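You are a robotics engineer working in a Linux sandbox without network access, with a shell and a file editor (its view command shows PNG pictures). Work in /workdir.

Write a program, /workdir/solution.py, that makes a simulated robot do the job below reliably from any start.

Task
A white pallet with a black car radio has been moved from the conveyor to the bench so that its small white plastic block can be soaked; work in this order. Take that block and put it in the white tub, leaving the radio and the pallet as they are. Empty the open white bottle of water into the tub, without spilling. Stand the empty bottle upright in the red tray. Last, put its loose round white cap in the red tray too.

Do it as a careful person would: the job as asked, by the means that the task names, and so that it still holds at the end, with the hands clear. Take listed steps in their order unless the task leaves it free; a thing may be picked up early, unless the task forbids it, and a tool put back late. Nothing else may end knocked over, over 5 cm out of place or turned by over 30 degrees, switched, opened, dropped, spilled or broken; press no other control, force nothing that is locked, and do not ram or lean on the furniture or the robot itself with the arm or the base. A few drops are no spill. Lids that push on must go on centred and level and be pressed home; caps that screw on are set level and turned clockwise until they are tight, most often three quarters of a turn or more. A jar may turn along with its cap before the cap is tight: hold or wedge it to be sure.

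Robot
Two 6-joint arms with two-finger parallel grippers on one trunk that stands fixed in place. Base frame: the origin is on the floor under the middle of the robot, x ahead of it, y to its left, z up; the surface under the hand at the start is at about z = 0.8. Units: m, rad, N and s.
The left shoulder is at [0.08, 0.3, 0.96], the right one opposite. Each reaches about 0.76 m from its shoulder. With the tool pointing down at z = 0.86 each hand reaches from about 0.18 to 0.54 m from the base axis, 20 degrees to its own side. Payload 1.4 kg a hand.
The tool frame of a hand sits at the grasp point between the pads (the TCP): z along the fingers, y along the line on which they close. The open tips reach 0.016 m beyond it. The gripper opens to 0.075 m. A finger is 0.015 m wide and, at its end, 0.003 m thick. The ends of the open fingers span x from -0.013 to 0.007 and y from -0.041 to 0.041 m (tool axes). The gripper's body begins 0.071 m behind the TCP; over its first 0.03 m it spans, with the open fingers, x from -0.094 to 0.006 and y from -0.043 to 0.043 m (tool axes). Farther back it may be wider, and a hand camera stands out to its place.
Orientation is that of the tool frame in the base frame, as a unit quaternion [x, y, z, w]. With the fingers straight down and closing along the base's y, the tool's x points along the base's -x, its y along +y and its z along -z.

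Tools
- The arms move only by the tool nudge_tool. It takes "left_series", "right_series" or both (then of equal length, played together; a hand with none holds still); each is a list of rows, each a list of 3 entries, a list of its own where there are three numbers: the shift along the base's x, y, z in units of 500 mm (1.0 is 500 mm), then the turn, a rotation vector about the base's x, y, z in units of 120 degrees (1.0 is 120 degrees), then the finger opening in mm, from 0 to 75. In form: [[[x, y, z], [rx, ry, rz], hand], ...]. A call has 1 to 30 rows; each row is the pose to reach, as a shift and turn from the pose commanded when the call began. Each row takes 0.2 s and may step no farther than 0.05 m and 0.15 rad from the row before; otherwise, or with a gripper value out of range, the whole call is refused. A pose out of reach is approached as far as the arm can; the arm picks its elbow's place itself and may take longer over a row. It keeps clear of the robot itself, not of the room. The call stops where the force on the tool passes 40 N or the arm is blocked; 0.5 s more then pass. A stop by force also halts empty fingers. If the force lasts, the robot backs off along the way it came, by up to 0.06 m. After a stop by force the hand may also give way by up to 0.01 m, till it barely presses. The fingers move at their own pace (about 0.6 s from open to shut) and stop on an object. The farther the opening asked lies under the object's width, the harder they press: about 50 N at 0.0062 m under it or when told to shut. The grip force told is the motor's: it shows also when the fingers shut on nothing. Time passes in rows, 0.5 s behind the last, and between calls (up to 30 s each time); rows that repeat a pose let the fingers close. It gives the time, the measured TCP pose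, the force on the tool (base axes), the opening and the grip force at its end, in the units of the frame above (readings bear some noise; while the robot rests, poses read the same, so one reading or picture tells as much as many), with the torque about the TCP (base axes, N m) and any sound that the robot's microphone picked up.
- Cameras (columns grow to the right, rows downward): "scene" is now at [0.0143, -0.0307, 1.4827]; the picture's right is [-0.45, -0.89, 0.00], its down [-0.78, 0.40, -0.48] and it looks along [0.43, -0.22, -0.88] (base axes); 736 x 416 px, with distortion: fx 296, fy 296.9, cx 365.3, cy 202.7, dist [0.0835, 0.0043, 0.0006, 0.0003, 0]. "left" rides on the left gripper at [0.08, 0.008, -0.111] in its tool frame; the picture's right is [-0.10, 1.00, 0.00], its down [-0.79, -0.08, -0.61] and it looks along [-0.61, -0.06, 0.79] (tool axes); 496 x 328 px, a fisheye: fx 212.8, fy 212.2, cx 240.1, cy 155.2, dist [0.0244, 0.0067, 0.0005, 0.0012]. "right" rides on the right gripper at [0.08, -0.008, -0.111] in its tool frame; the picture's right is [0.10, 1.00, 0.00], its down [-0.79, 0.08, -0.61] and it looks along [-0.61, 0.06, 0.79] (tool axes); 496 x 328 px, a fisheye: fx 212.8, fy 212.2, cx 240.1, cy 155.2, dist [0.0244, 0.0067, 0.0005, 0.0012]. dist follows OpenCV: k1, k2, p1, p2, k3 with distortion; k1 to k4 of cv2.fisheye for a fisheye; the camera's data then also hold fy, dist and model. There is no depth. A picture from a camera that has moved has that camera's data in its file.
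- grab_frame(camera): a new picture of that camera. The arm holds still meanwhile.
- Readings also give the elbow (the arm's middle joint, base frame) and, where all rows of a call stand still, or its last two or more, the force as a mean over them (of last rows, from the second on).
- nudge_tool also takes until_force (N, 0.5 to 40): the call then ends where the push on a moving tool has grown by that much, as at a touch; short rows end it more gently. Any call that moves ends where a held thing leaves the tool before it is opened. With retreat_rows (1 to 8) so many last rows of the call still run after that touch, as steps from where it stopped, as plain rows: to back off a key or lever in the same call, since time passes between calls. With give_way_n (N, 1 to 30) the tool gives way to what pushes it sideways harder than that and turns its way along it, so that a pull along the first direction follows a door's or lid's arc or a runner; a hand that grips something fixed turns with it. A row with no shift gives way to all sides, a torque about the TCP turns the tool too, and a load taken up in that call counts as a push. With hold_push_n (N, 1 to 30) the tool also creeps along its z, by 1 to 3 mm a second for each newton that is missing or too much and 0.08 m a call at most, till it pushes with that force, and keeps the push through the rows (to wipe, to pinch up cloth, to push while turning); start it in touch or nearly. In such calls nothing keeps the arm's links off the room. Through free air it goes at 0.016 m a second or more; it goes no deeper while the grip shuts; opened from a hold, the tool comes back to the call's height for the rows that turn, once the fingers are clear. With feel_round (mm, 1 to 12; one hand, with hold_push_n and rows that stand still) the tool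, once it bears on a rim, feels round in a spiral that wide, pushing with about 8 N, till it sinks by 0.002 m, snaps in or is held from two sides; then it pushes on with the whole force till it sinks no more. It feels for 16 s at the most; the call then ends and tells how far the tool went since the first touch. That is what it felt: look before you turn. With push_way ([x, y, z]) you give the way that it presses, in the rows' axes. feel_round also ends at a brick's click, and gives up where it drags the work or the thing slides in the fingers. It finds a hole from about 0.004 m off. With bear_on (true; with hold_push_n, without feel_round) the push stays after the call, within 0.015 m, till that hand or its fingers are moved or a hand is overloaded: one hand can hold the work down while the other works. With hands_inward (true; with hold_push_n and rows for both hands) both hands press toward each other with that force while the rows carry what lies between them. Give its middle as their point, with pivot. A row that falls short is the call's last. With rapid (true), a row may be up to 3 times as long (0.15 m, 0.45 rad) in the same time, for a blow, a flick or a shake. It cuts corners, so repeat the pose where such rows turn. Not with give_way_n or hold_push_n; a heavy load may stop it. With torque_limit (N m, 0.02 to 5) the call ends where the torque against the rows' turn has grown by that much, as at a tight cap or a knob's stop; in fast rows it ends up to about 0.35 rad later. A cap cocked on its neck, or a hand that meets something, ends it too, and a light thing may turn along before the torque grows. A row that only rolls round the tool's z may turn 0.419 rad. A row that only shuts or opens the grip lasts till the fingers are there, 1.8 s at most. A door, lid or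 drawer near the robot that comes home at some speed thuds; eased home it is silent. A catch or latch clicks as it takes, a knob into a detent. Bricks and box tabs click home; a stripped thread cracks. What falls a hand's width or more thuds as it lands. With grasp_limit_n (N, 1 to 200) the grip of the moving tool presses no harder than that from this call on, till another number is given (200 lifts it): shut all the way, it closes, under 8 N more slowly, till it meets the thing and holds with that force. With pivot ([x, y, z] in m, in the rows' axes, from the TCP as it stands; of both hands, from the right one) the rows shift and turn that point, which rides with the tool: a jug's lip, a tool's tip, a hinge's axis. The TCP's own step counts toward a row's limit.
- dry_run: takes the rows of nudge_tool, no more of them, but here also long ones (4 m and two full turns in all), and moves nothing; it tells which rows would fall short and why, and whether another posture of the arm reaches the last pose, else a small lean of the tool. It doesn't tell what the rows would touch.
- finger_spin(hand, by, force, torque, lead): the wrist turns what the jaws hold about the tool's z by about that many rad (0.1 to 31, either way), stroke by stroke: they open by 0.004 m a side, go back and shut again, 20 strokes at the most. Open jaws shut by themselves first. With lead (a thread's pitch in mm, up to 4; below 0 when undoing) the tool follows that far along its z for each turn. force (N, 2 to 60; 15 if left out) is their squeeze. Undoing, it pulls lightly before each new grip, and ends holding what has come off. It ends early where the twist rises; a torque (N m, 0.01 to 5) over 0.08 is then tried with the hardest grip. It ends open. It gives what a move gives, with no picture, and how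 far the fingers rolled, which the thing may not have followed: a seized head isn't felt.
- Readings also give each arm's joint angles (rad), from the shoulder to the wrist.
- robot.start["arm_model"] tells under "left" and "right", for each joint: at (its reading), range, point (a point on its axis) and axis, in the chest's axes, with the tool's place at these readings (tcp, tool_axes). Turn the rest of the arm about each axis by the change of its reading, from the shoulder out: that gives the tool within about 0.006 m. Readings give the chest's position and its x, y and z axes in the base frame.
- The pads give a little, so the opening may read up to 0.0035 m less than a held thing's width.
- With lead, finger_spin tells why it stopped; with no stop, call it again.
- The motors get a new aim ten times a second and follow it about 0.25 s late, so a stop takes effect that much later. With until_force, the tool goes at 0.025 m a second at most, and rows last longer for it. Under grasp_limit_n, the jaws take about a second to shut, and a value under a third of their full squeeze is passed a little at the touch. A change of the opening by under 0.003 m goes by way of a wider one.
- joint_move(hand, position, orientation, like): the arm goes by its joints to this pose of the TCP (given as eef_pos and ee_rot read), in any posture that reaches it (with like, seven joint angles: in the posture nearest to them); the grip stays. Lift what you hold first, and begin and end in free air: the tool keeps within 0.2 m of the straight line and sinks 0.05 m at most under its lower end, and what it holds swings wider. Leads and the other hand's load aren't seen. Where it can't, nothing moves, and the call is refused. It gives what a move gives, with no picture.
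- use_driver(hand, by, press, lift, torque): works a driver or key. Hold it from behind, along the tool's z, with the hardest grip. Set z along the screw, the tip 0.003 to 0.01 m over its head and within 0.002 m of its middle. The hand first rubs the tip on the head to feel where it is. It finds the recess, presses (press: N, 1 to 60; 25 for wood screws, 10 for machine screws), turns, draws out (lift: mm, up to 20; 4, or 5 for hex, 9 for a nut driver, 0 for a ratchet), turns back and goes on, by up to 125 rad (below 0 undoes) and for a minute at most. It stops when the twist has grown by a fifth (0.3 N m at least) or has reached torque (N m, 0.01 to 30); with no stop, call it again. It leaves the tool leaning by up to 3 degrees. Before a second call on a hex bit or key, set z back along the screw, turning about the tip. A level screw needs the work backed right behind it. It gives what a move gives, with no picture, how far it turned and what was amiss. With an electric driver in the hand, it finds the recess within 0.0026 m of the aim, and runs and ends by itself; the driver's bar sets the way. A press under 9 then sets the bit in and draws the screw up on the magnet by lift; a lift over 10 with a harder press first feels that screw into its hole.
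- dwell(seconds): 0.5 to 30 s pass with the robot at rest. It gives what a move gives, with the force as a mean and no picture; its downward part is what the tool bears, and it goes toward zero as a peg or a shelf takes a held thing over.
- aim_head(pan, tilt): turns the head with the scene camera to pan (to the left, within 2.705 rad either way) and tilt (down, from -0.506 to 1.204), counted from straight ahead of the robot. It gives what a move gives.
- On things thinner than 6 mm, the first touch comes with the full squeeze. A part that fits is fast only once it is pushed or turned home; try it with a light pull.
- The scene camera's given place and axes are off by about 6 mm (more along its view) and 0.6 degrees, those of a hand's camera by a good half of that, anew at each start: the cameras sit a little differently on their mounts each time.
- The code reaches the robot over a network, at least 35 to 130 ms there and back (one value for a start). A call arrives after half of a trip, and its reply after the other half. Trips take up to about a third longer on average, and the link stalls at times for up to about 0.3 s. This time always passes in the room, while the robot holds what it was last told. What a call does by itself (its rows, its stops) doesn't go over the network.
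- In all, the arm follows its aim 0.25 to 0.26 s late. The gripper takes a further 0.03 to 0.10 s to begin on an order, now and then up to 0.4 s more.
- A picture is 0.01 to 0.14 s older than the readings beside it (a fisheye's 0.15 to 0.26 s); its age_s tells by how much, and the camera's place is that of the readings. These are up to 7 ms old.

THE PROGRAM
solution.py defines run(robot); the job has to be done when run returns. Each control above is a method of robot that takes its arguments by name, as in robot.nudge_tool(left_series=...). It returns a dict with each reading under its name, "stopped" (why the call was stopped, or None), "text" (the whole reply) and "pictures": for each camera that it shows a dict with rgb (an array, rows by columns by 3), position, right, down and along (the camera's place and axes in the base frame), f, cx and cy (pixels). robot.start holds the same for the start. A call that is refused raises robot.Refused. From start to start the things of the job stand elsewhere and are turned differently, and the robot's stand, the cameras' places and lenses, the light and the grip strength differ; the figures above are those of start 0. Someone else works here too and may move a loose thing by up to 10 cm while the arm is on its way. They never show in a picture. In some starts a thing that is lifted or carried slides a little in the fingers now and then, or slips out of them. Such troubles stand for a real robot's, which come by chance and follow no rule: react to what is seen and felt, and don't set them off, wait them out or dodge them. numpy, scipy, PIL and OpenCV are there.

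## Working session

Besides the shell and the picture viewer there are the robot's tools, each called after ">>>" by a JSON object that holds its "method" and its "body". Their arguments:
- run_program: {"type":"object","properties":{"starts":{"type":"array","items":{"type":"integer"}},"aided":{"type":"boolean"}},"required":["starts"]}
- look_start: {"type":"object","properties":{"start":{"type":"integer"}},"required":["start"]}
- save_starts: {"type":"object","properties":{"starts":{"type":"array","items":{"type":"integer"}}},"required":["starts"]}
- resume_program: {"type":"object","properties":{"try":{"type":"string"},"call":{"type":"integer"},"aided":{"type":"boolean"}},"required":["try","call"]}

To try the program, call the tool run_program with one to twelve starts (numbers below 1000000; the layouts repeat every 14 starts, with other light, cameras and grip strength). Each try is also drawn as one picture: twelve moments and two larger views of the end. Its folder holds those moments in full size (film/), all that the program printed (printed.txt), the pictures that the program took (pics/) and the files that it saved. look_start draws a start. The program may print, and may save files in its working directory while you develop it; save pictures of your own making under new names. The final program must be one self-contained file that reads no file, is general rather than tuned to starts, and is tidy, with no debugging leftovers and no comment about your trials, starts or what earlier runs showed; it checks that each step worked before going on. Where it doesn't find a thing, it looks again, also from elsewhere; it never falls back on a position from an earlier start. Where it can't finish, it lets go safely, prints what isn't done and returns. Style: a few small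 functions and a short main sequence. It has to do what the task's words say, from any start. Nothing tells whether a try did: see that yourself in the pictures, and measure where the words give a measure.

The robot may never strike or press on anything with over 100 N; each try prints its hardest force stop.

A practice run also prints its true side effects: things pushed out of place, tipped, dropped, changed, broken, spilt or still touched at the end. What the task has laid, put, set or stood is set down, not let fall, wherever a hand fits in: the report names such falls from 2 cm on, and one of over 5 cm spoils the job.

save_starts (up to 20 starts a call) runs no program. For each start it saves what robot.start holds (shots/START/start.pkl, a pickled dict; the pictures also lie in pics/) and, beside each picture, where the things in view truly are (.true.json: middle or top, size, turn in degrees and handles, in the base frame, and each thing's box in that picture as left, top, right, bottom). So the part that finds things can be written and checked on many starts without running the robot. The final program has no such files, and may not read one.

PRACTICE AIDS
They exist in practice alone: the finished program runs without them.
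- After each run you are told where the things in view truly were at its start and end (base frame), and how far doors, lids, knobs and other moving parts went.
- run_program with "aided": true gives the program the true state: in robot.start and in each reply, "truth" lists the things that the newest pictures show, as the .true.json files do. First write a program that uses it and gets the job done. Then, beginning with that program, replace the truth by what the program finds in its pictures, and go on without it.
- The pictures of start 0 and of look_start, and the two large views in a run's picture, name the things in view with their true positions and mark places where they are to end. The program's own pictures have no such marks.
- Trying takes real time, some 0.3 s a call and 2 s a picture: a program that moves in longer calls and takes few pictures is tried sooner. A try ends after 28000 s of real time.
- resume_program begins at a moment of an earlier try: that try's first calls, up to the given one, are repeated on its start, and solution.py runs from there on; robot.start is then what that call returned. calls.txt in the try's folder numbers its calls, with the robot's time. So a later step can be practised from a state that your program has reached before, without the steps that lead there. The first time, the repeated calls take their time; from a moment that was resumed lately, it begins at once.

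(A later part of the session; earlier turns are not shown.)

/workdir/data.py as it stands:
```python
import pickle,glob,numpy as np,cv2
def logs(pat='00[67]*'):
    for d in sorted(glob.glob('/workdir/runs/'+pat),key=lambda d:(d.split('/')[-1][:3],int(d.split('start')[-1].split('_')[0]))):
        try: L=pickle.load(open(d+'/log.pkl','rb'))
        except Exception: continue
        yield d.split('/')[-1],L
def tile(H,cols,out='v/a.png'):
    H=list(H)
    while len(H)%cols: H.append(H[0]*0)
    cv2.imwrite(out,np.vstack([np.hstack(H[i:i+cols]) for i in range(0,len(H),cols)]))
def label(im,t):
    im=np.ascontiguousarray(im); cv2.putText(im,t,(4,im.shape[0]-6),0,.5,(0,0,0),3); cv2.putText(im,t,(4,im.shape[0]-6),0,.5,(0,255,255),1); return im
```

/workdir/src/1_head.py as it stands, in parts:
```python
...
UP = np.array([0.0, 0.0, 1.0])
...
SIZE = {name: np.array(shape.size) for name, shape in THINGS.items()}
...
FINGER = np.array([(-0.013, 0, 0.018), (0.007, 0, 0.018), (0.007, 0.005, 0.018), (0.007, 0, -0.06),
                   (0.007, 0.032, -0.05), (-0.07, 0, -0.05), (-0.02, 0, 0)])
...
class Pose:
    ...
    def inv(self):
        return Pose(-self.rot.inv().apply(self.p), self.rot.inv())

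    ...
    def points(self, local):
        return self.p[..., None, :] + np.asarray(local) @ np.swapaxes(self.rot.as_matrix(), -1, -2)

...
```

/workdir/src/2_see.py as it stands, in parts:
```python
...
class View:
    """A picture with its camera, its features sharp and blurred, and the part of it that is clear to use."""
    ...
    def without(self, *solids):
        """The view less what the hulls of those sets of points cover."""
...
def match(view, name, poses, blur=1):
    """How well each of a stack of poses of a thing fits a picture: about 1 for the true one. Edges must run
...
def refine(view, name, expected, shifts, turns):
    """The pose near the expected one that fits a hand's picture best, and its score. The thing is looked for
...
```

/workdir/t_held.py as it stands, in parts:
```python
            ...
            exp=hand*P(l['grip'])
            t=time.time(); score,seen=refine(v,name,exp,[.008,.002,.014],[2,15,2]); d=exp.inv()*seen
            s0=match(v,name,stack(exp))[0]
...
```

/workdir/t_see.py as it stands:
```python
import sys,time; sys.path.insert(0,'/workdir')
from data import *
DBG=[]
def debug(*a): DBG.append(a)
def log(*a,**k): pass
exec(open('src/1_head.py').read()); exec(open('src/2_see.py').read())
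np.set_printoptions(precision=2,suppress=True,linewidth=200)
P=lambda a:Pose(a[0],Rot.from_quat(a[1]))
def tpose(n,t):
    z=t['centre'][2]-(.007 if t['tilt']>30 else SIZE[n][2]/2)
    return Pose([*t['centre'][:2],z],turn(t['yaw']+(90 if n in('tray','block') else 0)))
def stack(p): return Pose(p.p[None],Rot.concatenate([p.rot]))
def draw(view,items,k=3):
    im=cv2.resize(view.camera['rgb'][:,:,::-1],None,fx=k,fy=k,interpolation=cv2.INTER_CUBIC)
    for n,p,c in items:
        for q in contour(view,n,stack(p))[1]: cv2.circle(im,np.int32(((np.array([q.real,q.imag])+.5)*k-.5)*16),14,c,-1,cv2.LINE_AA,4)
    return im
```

View /workdir/v/a.png

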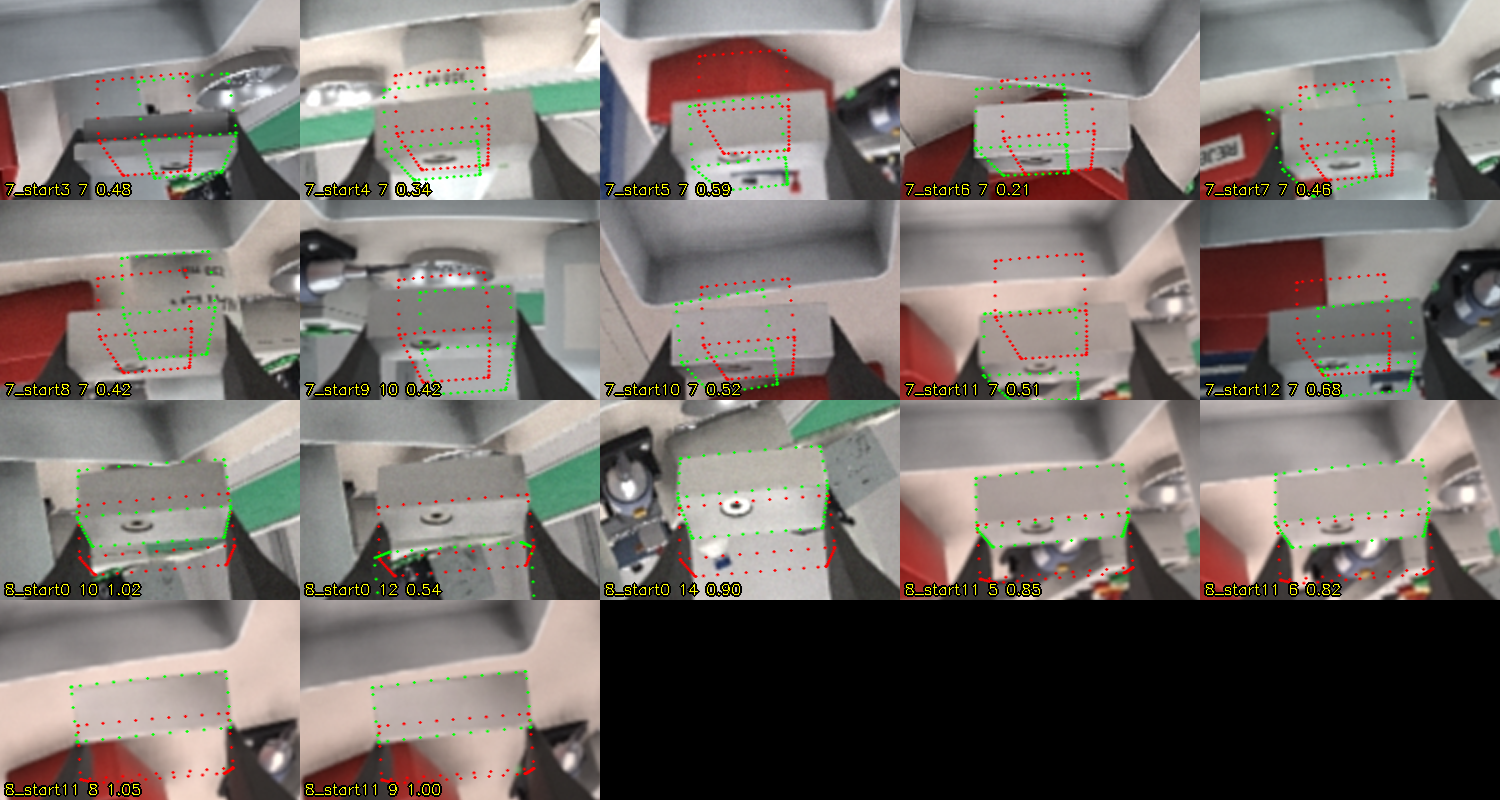

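```bash
cd /workdir && ls runs/008_start11 && sed -n 8,30p runs/007_start11/calls.txt | cut -c1-200; echo; sed -n 8,32p runs/008_start11/calls.txt | cut -c1-200; cat > t_fin.py <<'E'
exec(open('t_see.py').read())
np.set_printoptions(precision=1,suppress=True)
exec(open('src/3_arm.py').read())
name=sys.argv[2]
H=[]
for n,L in logs(sys.argv[1]):
    for i,l in enumerate(L):
        if l['tag']=='final' and l['name']==name:
            hand=P(l['hand']); v=View(l['pic'])
            v=v.without(*(hand.points((FINGER + [0, l['width'] / 2, 0]) * [1, side, 1]) for side in (-1, 1)))
            exp=P(l['expected'])
            t=time.time(); score,seen=refine(v,name,exp,[.01,.01,.012],[3,3,3]); d=exp.inv()*seen
            s0=match(v,name,stack(exp))[0]
            print(n,i,'%.2f -> %.2f'%(s0,score),d.points([SIZE[name][2]/2*UP])[0]*1000-SIZE[name][2]*500*UP,d.rot.as_rotvec(degrees=True),'tip z',(exp*seen.inv()*hand).points([[.007,0,.016],[-.013,0,.016]])[:,2]*1000-800)
            im=draw(v,[(name,exp,(0,0,255)),(name,seen,(0,255,0))],3)[210:510,495:945]
            H.append(label(im,f'{n[2:]} {i} {score:.2f}'))
tile(H[:24],min(4,len(H)))
E
OMP_NUM_THREADS=1 python3 t_fin.py '008*' block
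```

```text
calls.txt
debug.txt
film
film.png
log.pkl
pics
printed.txt
solution.py
8 11.4 s grab_frame
9 15.6 s nudge_tool
10 16.4 s nudge_tool
11 16.4 s grab_frame
12 17.6 s nudge_tool
13 17.6 s grab_frame
14 19.0 s nudge_tool
15 19.7 s nudge_tool
16 19.8 s grab_frame
17 21.7 s nudge_tool
18 23.1 s nudge_tool
19 23.1 s grab_frame
20 27.4 s nudge_tool
21 28.2 s nudge_tool
22 28.2 s grab_frame
23 30.2 s nudge_tool
24 30.2 s grab_frame
25 31.6 s nudge_tool
26 31.6 s grab_frame
27 33.4 s nudge_tool
28 33.4 s grab_frame
29 39.4 s nudge_tool
30 40.5 s aim_head

8 22.9 s grab_frame
9 24.9 s nudge_tool
10 24.9 s grab_frame
11 27.2 s nudge_tool
12 27.3 s grab_frame
13 29.6 s nudge_tool
14 29.7 s grab_frame
15 31.6 s nudge_tool
16 33.5 s nudge_tool
17 34.5 s nudge_tool
18 36.4 s nudge_tool
19 38.4 s nudge_tool
20 39.3 s nudge_tool
21 39.4 s grab_frame
22 41.3 s nudge_tool
23 41.3 s grab_frame
24 44.2 s nudge_tool
25 45.2 s nudge_tool
26 46.2 s nudge_tool
27 49.5 s nudge_tool
28 52.4 s nudge_tool
29 53.4 s aim_head
30 53.5 s grab_frame
31 58.9 s nudge_tool
32 61.8 s nudge_tool
008_start0 9 1.04 -> 1.08 [-0.5 -0.3  0.7] [-0.4 -0.8 -0.5] tip z [ 1.5 13.9]
008_start11 4 0.45 -> 0.71 [-2.3 -0.4  0.4] [ 0.4 -3.4 -0.1] tip z [ 0.5 14.5]
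```

View /workdir/v/a.png

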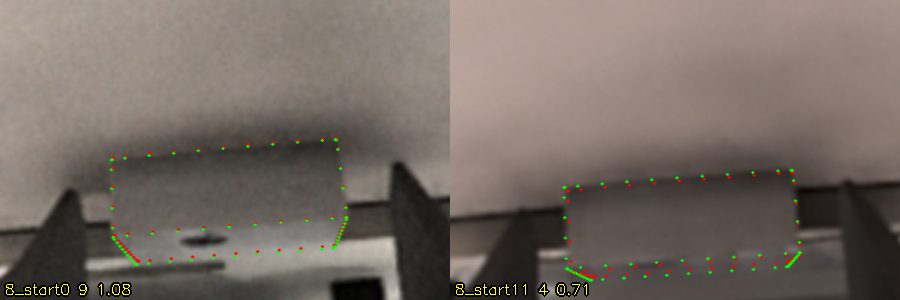

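```bash
cd /workdir && grep -n "grasp_limit\|def take\|def grip_for\|def close\|def squeeze\|PINCH" runs/007_start11/solution.py; awk '/^def take/,/^def [a-z_]*\(.*\):$/ && !/^def take/' runs/007_start11/solution.py | head -50;  awk '/^def grip_for/,/^def plan_grasp/' runs/007_start11/solution.py; cat runs/008_start11/printed.txt | head
```

```text
13:PINCH = np.array([-0.001, 0.0, 0.008])         # where the finger tips hold a flat thing (tool frame)
264:        hands = Pose(thing.p + 0.014 * UP - rot.apply(PINCH), rot)
301:    cap_grip = Pose(PINCH - flat.apply(0.014 * UP), flat)
375:def take(scene, arm, name, goal):
385:    arm.set_opening(0, grasp_limit_n=40)
def take(scene, arm, name, goal):
    back = -goal.axis(2) if name == "bottle" else (UP - goal.axis(2)) / np.linalg.norm(UP - goal.axis(2))
    offsets = [0.1 * back + 0.05 * UP, 0.065 * back, 0.03 * back] if name == "bottle" else [0.08 * back, 0.03 * back]
    arm.opening = 60 if name == "cap" else 75
    travel(scene, arm, goal.shifted(offsets[0]))
    goal, seen = aim(arm, name, scene.things[name], goal, offsets)
    arm.move(goal, step=0.01)
    debug('grasp err', (arm.pose().p - goal.p) * 1000)
    arm.settle(goal, tries=1)
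    log('final', arm.picture(), arm, name, seen)
    arm.set_opening(0, grasp_limit_n=40)
    debug('closed err', (arm.pose().p - goal.p) * 1000, arm.width())
    arm.held, arm.grip = name, arm.pose().inv() * seen
    arm.grip.p[1] = 0.0
    arm.check_hold()
    arm.move(arm.pose().shifted((0.09 if name == "bottle" else 0.05) * UP), step=0.015)
    arm.grip = sight_held(arm)


def let_go(arm, opening, retreat):
the left hand does not get to its place
Done.
```

```bash
cd /workdir && cat > t_slide3.py <<'E'
exec(open('t_see.py').read())
H=[]
for n,L in logs('006*'):
    print(n,[(i,l['tag'],l['name'],l['held']) for i,l in enumerate(L)][:14])
    idx=[i for i,l in enumerate(L) if l['held']=='block']
    for i in [idx[0]-1]+idx[:3]:
        l=L[i]; H.append(label(cv2.resize(l['pic']['rgb'][70:170,165:315,::-1],None,fx=2,fy=2,interpolation=cv2.INTER_CUBIC),n[2:]+' '+l['tag']+' '+l['side']))
tile(H,4)
E
OMP_NUM_THREADS=1 python3 t_slide3.py; grep -h "held\|closed" runs/008_start0/debug.txt | cut -c1-120
```

```text
006_start0 [(0, 'survey', None, None), (1, 'sight', 'block', None), (2, 'sight', 'block', None), (3, 'survey', None, None), (4, 'sight', 'block', None), (5, 'sight', 'block', None), (6, 'survey', None, None), (7, 'sight', 'block', None), (8, 'sight', 'block', None)]
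  [59.6] closed [-0.048  0.883 -1.043] 0.0491
  [165.2] closed [1.202 0.011 0.926] 0.0573
  [175.0] held 0.86 [7.5 1.2 0.8] [ 0.1 -3.6  0. ]
  [178.1] held 0.84 [ 1.479  0.012 -0.266] [-0.016 -0.953  0.217]
  [186.1] held 0.95 [ 5.3 -0.6  0.9] [-0.6 -3.4  0.2]
  [239.0] held 0.9 [ 5.3 -0.6 -4.8] [ 0.2 -5.1  0.1]
  [241.8] held 0.92 [ 0.454  0.19  -0.639] [ 0.047 -0.253  0.019]
  [290.9] closed [ 0.3  1.7 -0.1] 0.0285Traceback (most recent call last):
  File "/workdir/t_slide3.py", line 6, in <module>
    for i in [idx[0]-1]+idx[:3]:
              ~~~^^^
IndexError: list index out of range
```

View /workdir/v/a.png

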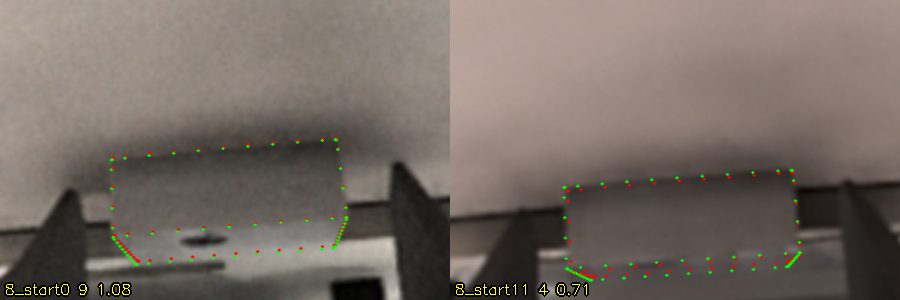

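```bash
cd /workdir && cp solution.py solution_dev_keep.py && cat > solution.py <<'E'
import pickle, numpy as np
def run(robot):
    L=[]
    def snap(tag,r):
        g=robot.grab_frame(camera='left'); t=[t for t in g.get('truth',[]) if 'block' in t['name']]
        print(tag,r['clock'],r['left_eef_pos'],r['left_width'],r['left_gripper_force'],r['left_contact_force'],t and (t[0]['centre'],t[0]['tilt']))
        L.append((tag,g['pictures']['left']['rgb']))
    snap('before',robot.start)
    snap('closed',robot.nudge_tool(left_series=[[[0,0,0],[0,0,0],0]]*3,grasp_limit_n=40))
    for k in range(5):
        snap(f'up{k}',robot.nudge_tool(left_series=[[[0,0,.012/.5],[0,0,0],0]]))
    snap('dwell',robot.dwell(seconds=5))
    pickle.dump(L,open('log.pkl','wb'))
E
```

```text
(no output)
```

>>> {"method": "resume_program", "body": {"try": "008_start11", "call": 13, "aided": true}}

```text
start 11: the program ran to its end; ended at 42 s after 15 calls; force stops 0; side effects: edge block is still touched; picture: runs/009_start11/film.png
truly, at the start (base frame, m): small white edge block middle [0.522, 0.192, 0.809], turned -90.0 degrees; sponge tub middle [0.57, -0.03, 0.82], turned 0.0 degrees; rinse water bottle middle [0.696, -0.045, 0.874], turned 45.0 degrees; reject tray top [0.489, -0.266, 0.804], turned 17.0 degrees; lid middle [0.45, 0.06, 0.808], turned -90.0 degrees; reject tray middle [0.489, -0.266, 0.827], turned 17.0 degrees; radio volume knob middle [0.57, 0.298, 0.855], turned to 0.0 degrees (shut 0.0, open 270.0); radio test key middle [0.58, 0.287, 0.888], slid to -0.0 (shut 0.0, open 0.001); radio lower left soft key middle [0.577, 0.261, 0.881], slid to -0.0 (shut 0.0, open 0.001); radio mute key middle [0.582, 0.306, 0.888], slid to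 -0.0 (shut 0.0, open 0.001); radio disc key middle [0.582, 0.287, 0.904], slid to -0.0 (shut 0.0, open 0.001); radio upper left soft key middle [0.58, 0.261, 0.902], slid to -0.0 (shut 0.0, open 0.001); radio aux key middle [0.584, 0.306, 0.904], slid to -0.0 (shut 0.0, open 0.001); radio am key middle [0.584, 0.287, 0.92], slid to -0.0 (shut 0.0, open 0.001); radio fm key middle [0.586, 0.306, 0.92], slid to -0.0 (shut 0.0, open 0.001); radio back key middle [0.571, 0.226, 0.844], slid to -0.0 (shut 0.0, open 0.001)
truly, at the end (base frame, m): small white edge block middle [0.519, 0.194, 0.845], turned -89.0 degrees; sponge tub middle [0.57, -0.03, 0.82], turned 0.0 degrees; rinse water bottle middle [0.696, -0.045, 0.874], turned 45.0 degrees; reject tray top [0.489, -0.266, 0.804], turned 17.0 degrees; lid middle [0.45, 0.06, 0.808], turned -90.0 degrees; reject tray middle [0.489, -0.266, 0.827], turned 17.0 degrees; radio back key middle [0.571, 0.226, 0.844], slid to -0.0 (shut 0.0, open 0.001); radio lower right soft key middle [0.577, 0.138, 0.881], slid to -0.0 (shut 0.0, open 0.001); radio upper right soft key middle [0.58, 0.138, 0.902], slid to -0.0 (shut 0.0, open 0.001); radio lower left soft key middle [0.577, 0.261, 0.881], slid to -0.0 (shut 0.0, open 0.001); radio star key middle [0.579, 0.118, 0.882], slid to -0.0 (shut 0.0, open 0.001); radio number seven key middle [0.58, 0.118, 0.895], slid to -0.0 (shut 0.0, open 0.001); radio tuning knob middle [0.57, 0.102, 0.854], turned to 0.0 degrees (shut 0.0, open 300.0); radio number four key middle [0.582, 0.118, 0.908], slid to -0.0 (shut 0.0, open 0.001); radio number zero key middle [0.58, 0.103, 0.882], slid to -0.0 (shut 0.0, open 0.001); radio test key middle [0.58, 0.287, 0.888], slid to -0.0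 (shut 0.0, open 0.001)
truly, parts that move: radio volume knob turns from 0 (shut) to 270 (open) degrees: 0 at the start, 0 to 0 on the way, 0 at the end; radio test key slides from 0 (shut) to 1 (open) mm: -0 at the start, -0 to -0 on the way, -0 at the end; radio lower left soft key slides from 0 (shut) to 1 (open) mm: -0 at the start, -0 to -0 on the way, -0 at the end; radio mute key slides from 0 (shut) to 1 (open) mm: -0 at the start, -0 to -0 on the way, -0 at the end; radio disc key slides from 0 (shut) to 1 (open) mm: -0 at the start, -0 to -0 on the way, -0 at the end; radio upper left soft key slides from 0 (shut) to 1 (open) mm: -0 at the start, -0 to -0 on the way, -0 at the end; radio aux key slides from 0 (shut) to 1 (open) mm: -0 at the start, -0 to -0 on the way, -0 at the end; radio am key slides from 0 (shut) to 1 (open) mm: -0 at the start, -0 to -0 on the way, -0 at the end
before 29.6 [0.514, 0.1881, 0.8287] 0.075 0.0 [-9.3, 1.0, 6.6] ([0.522, 0.192, 0.809], 0)
closed 31.6 [0.5151, 0.1879, 0.8297] 0.0493 38.6 [-2.1, -0.2, 2.2] ([0.522, 0.192, 0.809], 0)
up0 32.5 [0.5127, 0.1883, 0.831] 0.0493 38.4 [-1.9, 0.6, -2.8] ([0.52, 0.193, 0.809], 1)
up1 33.3 [0.5125, 0.1892, 0.8428] 0.0493 38.5 [-0.3, -0.5, -3.1] ([0.519, 0.193, 0.821], 1)
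up2 34.6 [0.511, 0.1894, 0.8539] 0.0491 31.6 [0.2, 0.3, -3.0] ([0.518, 0.194, 0.82], 9)
up3 35.5 [0.5119, 0.1895, 0.8666] 0.0491 31.6 [1.4, -1.0, -3.8] ([0.519, 0.194, 0.833], 10)
up4 36.3 [0.5116, 0.1895, 0.8786] 0.0491 30.9 [-0.5, 1.1, -2.7] ([0.519, 0.194, 0.845], 9)
dwell 41.8 [0.5119, 0.1894, 0.8791] 0.0491 31.3 [0.4, 0.4, -1.5] ([0.519, 0.194, 0.845], 10)
```

```bash
cd /workdir && cp solution_dev_keep.py solution.py && sed -i "s/refine(v,name,exp,\[.008,.002,.014\],\[2,15,2\])/refine(v,name,exp.shifted(-.005*UP),[.01,.003,.015],[2,15,1])/" t_held.py && OMP_NUM_THREADS=1 python3 t_held.py '008*' block; OMP_NUM_THREADS=1 python3 t_held.py '00[78]*' cap; cat testplan.py
```

```text
008_start0 10 -0.04 -> 1.04 [ -2.   -0.  -11.3] [ 0.5 -5.2 -0.1] low -12.6 1.0s
008_start0 12 -0.03 -> 1.00 [ -0.8  -0.1 -14.5] [ 0.1 -6.3 -0. ] low -15.5 1.0s
008_start0 14 0.05 -> 0.92 [ -0.   -0.1 -17.4] [  0.  -14.3  -0.2] low -16.8 1.0s
008_start11 5 0.34 -> 0.89 [  4.5  -0.8 -16.7] [ -0.6 -11.9  -0.1] low -16.8 0.9s
008_start11 6 0.06 -> 0.85 [ -2.1  -0.  -16.1] [ -0.4 -11.1   0. ] low -15.7 0.9s
008_start11 8 -0.35 -> 1.08 [ -4.8  -0.1 -15.2] [-0.6 13.1 -0. ] low -14.9 0.8s
008_start11 9 -0.45 -> 1.03 [ -4.2  -0.2 -15.6] [-1.  13.3  0.1] low -15.4 0.8s
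007_start3 33 0.48 -> 1.14 [ 1.2  1.1 -3. ] [-2.6 -5.5 -0.1] low -4.3 0.8s
007_start4 33 -0.22 -> 0.66 [-0.9  1.8  7.3] [-0.3  8.  -0. ] low 5.6 0.8s
007_start5 33 -0.13 -> 0.33 [  9.5  -3.4 -20.4] [-0.3  8.7 -0. ] low -24.0 0.8s
007_start6 33 -0.06 -> 0.54 [-4.9  3.   7. ] [ 0.6 -3.5  0.1] low 8.9 0.8s
007_start7 33 -0.07 -> 0.57 [ 3.6  0.5 16.5] [ -0.1 -10.3   0.4] low 15.2 0.8s
007_start8 33 0.05 -> 0.67 [-3.7  1.3 11.6] [-0.   2.5  0. ] low 11.7 0.8s
007_start9 36 0.43 -> 0.81 [-2.   0.3 -1.8] [-2.  -1.8 -0.2] low -1.0 0.7s
007_start10 33 0.75 -> 0.86 [-2.6  1.  -1.4] [ 0.1 -1.1  0. ] low -0.7 0.7s
007_start11 38 0.96 -> 1.23 [-1.1  4.  -3.4] [ 0.2 -1.8 -0. ] low -4.7 0.8s
007_start12 33 0.20 -> 0.58 [-2.5 -1.6 17.5] [-0.4 -0.2  0.2] low 15.9 0.7s
008_start0 41 0.12 -> 0.72 [ 4.2 -1.2  0.1] [-0.  0. -0.] low 0.6 0.8s
008_start11 34 0.23 -> 0.41 [ 0.2 -0.2 16. ] [ 0.1  1.3 -0.1] low 16.1 0.7s
exec(open('t_see.py').read()); exec(open('src/3_arm.py').read())
from util import start
np.set_printoptions(precision=3,suppress=True,linewidth=250)
class FA(Arm):
    def reading(s): return getattr(s,'at',None) or Arm.reading(s)
    def width(s): return SIZE[s.held][1] if s.held else .075
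    def move(s,*w,**k): s.at=w[-1]
def desc(h,g): return 'h%.0f l%.0f'%((h*g).yaw(),h.lean())
def work(a):
    n,L=a; l=[l for l in L if l['tag']=='survey'][0]; S=Scene(); t0=time.time(); out=[]
    class R: start=start(int(n.split('start')[1]))
    S.things={k:tpose(k,l['truth'][k]) for k in THINGS}; S.clutter=map_clutter(View(l['pic']).without(*(solid(k,p,1.15) for k,p in S.things.items())))
    A,B=FA(R,S,'left'),FA(R,S,'right'); A.at=A.parking; B.at=B.parking
    def tr(arm,g): travel(S,arm,g); out.append('T'+str((DBG[-1][1]*1000).round().astype(int))+'%.2f'%DBG[-1][2][2])
    m,h,g=plan_grasp(S,A,'block'); tr(A,h.shifted(.042*(UP-h.axis(2)))); m2,h2=plan_release(S,A,'block',g,'tub'); out.append(f'block {desc(h,g)} {m:.3f} -> {desc(h2,g)} {m2:.3f}')
    A.held,A.grip,A.at='block',g,h.shifted(.05*UP); tr(A,h2.shifted(.075*UP)); del S.things['block']
    m,h,g=plan_grasp(S,B,'bottle'); st=h.shifted(-.11*h.axis(2)+.02*UP)*Pose(np.zeros(3),turn(0.,h.lean()-45)); tr(B,st); out.append(f'bottle {desc(h,g)} {m:.3f} marg {B.posture(stack(h))[0]}')
    B.held,B.grip,B.at='bottle',g,h.shifted(.075*UP); k=plan_look(S,B,'tub'); out.append('\n        look %d %d %d %.2f %.3f'%DBG[-1][1:]); tr(B,k)
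    p=plan_pour(S,B); out.append('pour %d %d %s %.2f'%DBG[-1][1:]); tr(B,p[0]); tr(B,B.parking); del S.things['bottle']
    k=plan_look(S,B,'tray'); out.append('\n        look %d %d %d %.2f %.3f'%DBG[-1][1:]); tr(B,k); h=plan_stand(S,B); out.append(f'stand {desc(h,g)} {DBG[-1][1]}'); tr(B,h.shifted(.08*UP))
    S.things['bottle']=h*g; B.held=None; B.at=B.parking
    for arm in (B,):
        m,h,g=plan_grasp(S,arm,'cap'); m2,h2=plan_release(S,arm,'cap',g,'tray'); out.append(f'cap {desc(h,g)} {m:.3f} -> {desc(h2,g)} {m2:.3f}')
    return n[4:]+' '+' '.join(out).replace('np.float64','')+' %.0fs'%(time.time()-t0)
if __name__=='__main__':
    from multiprocessing import Pool
    for r in Pool(2).map(work,list(logs())): print(r)
    class R: start=start(0)
    B=FA(R,Scene(),'right'); print(B.posture(stack(Pose([0.36,-.27,1.04],tool(30.,15.))))[0],B.posture(stack(B.parking))[0])
```

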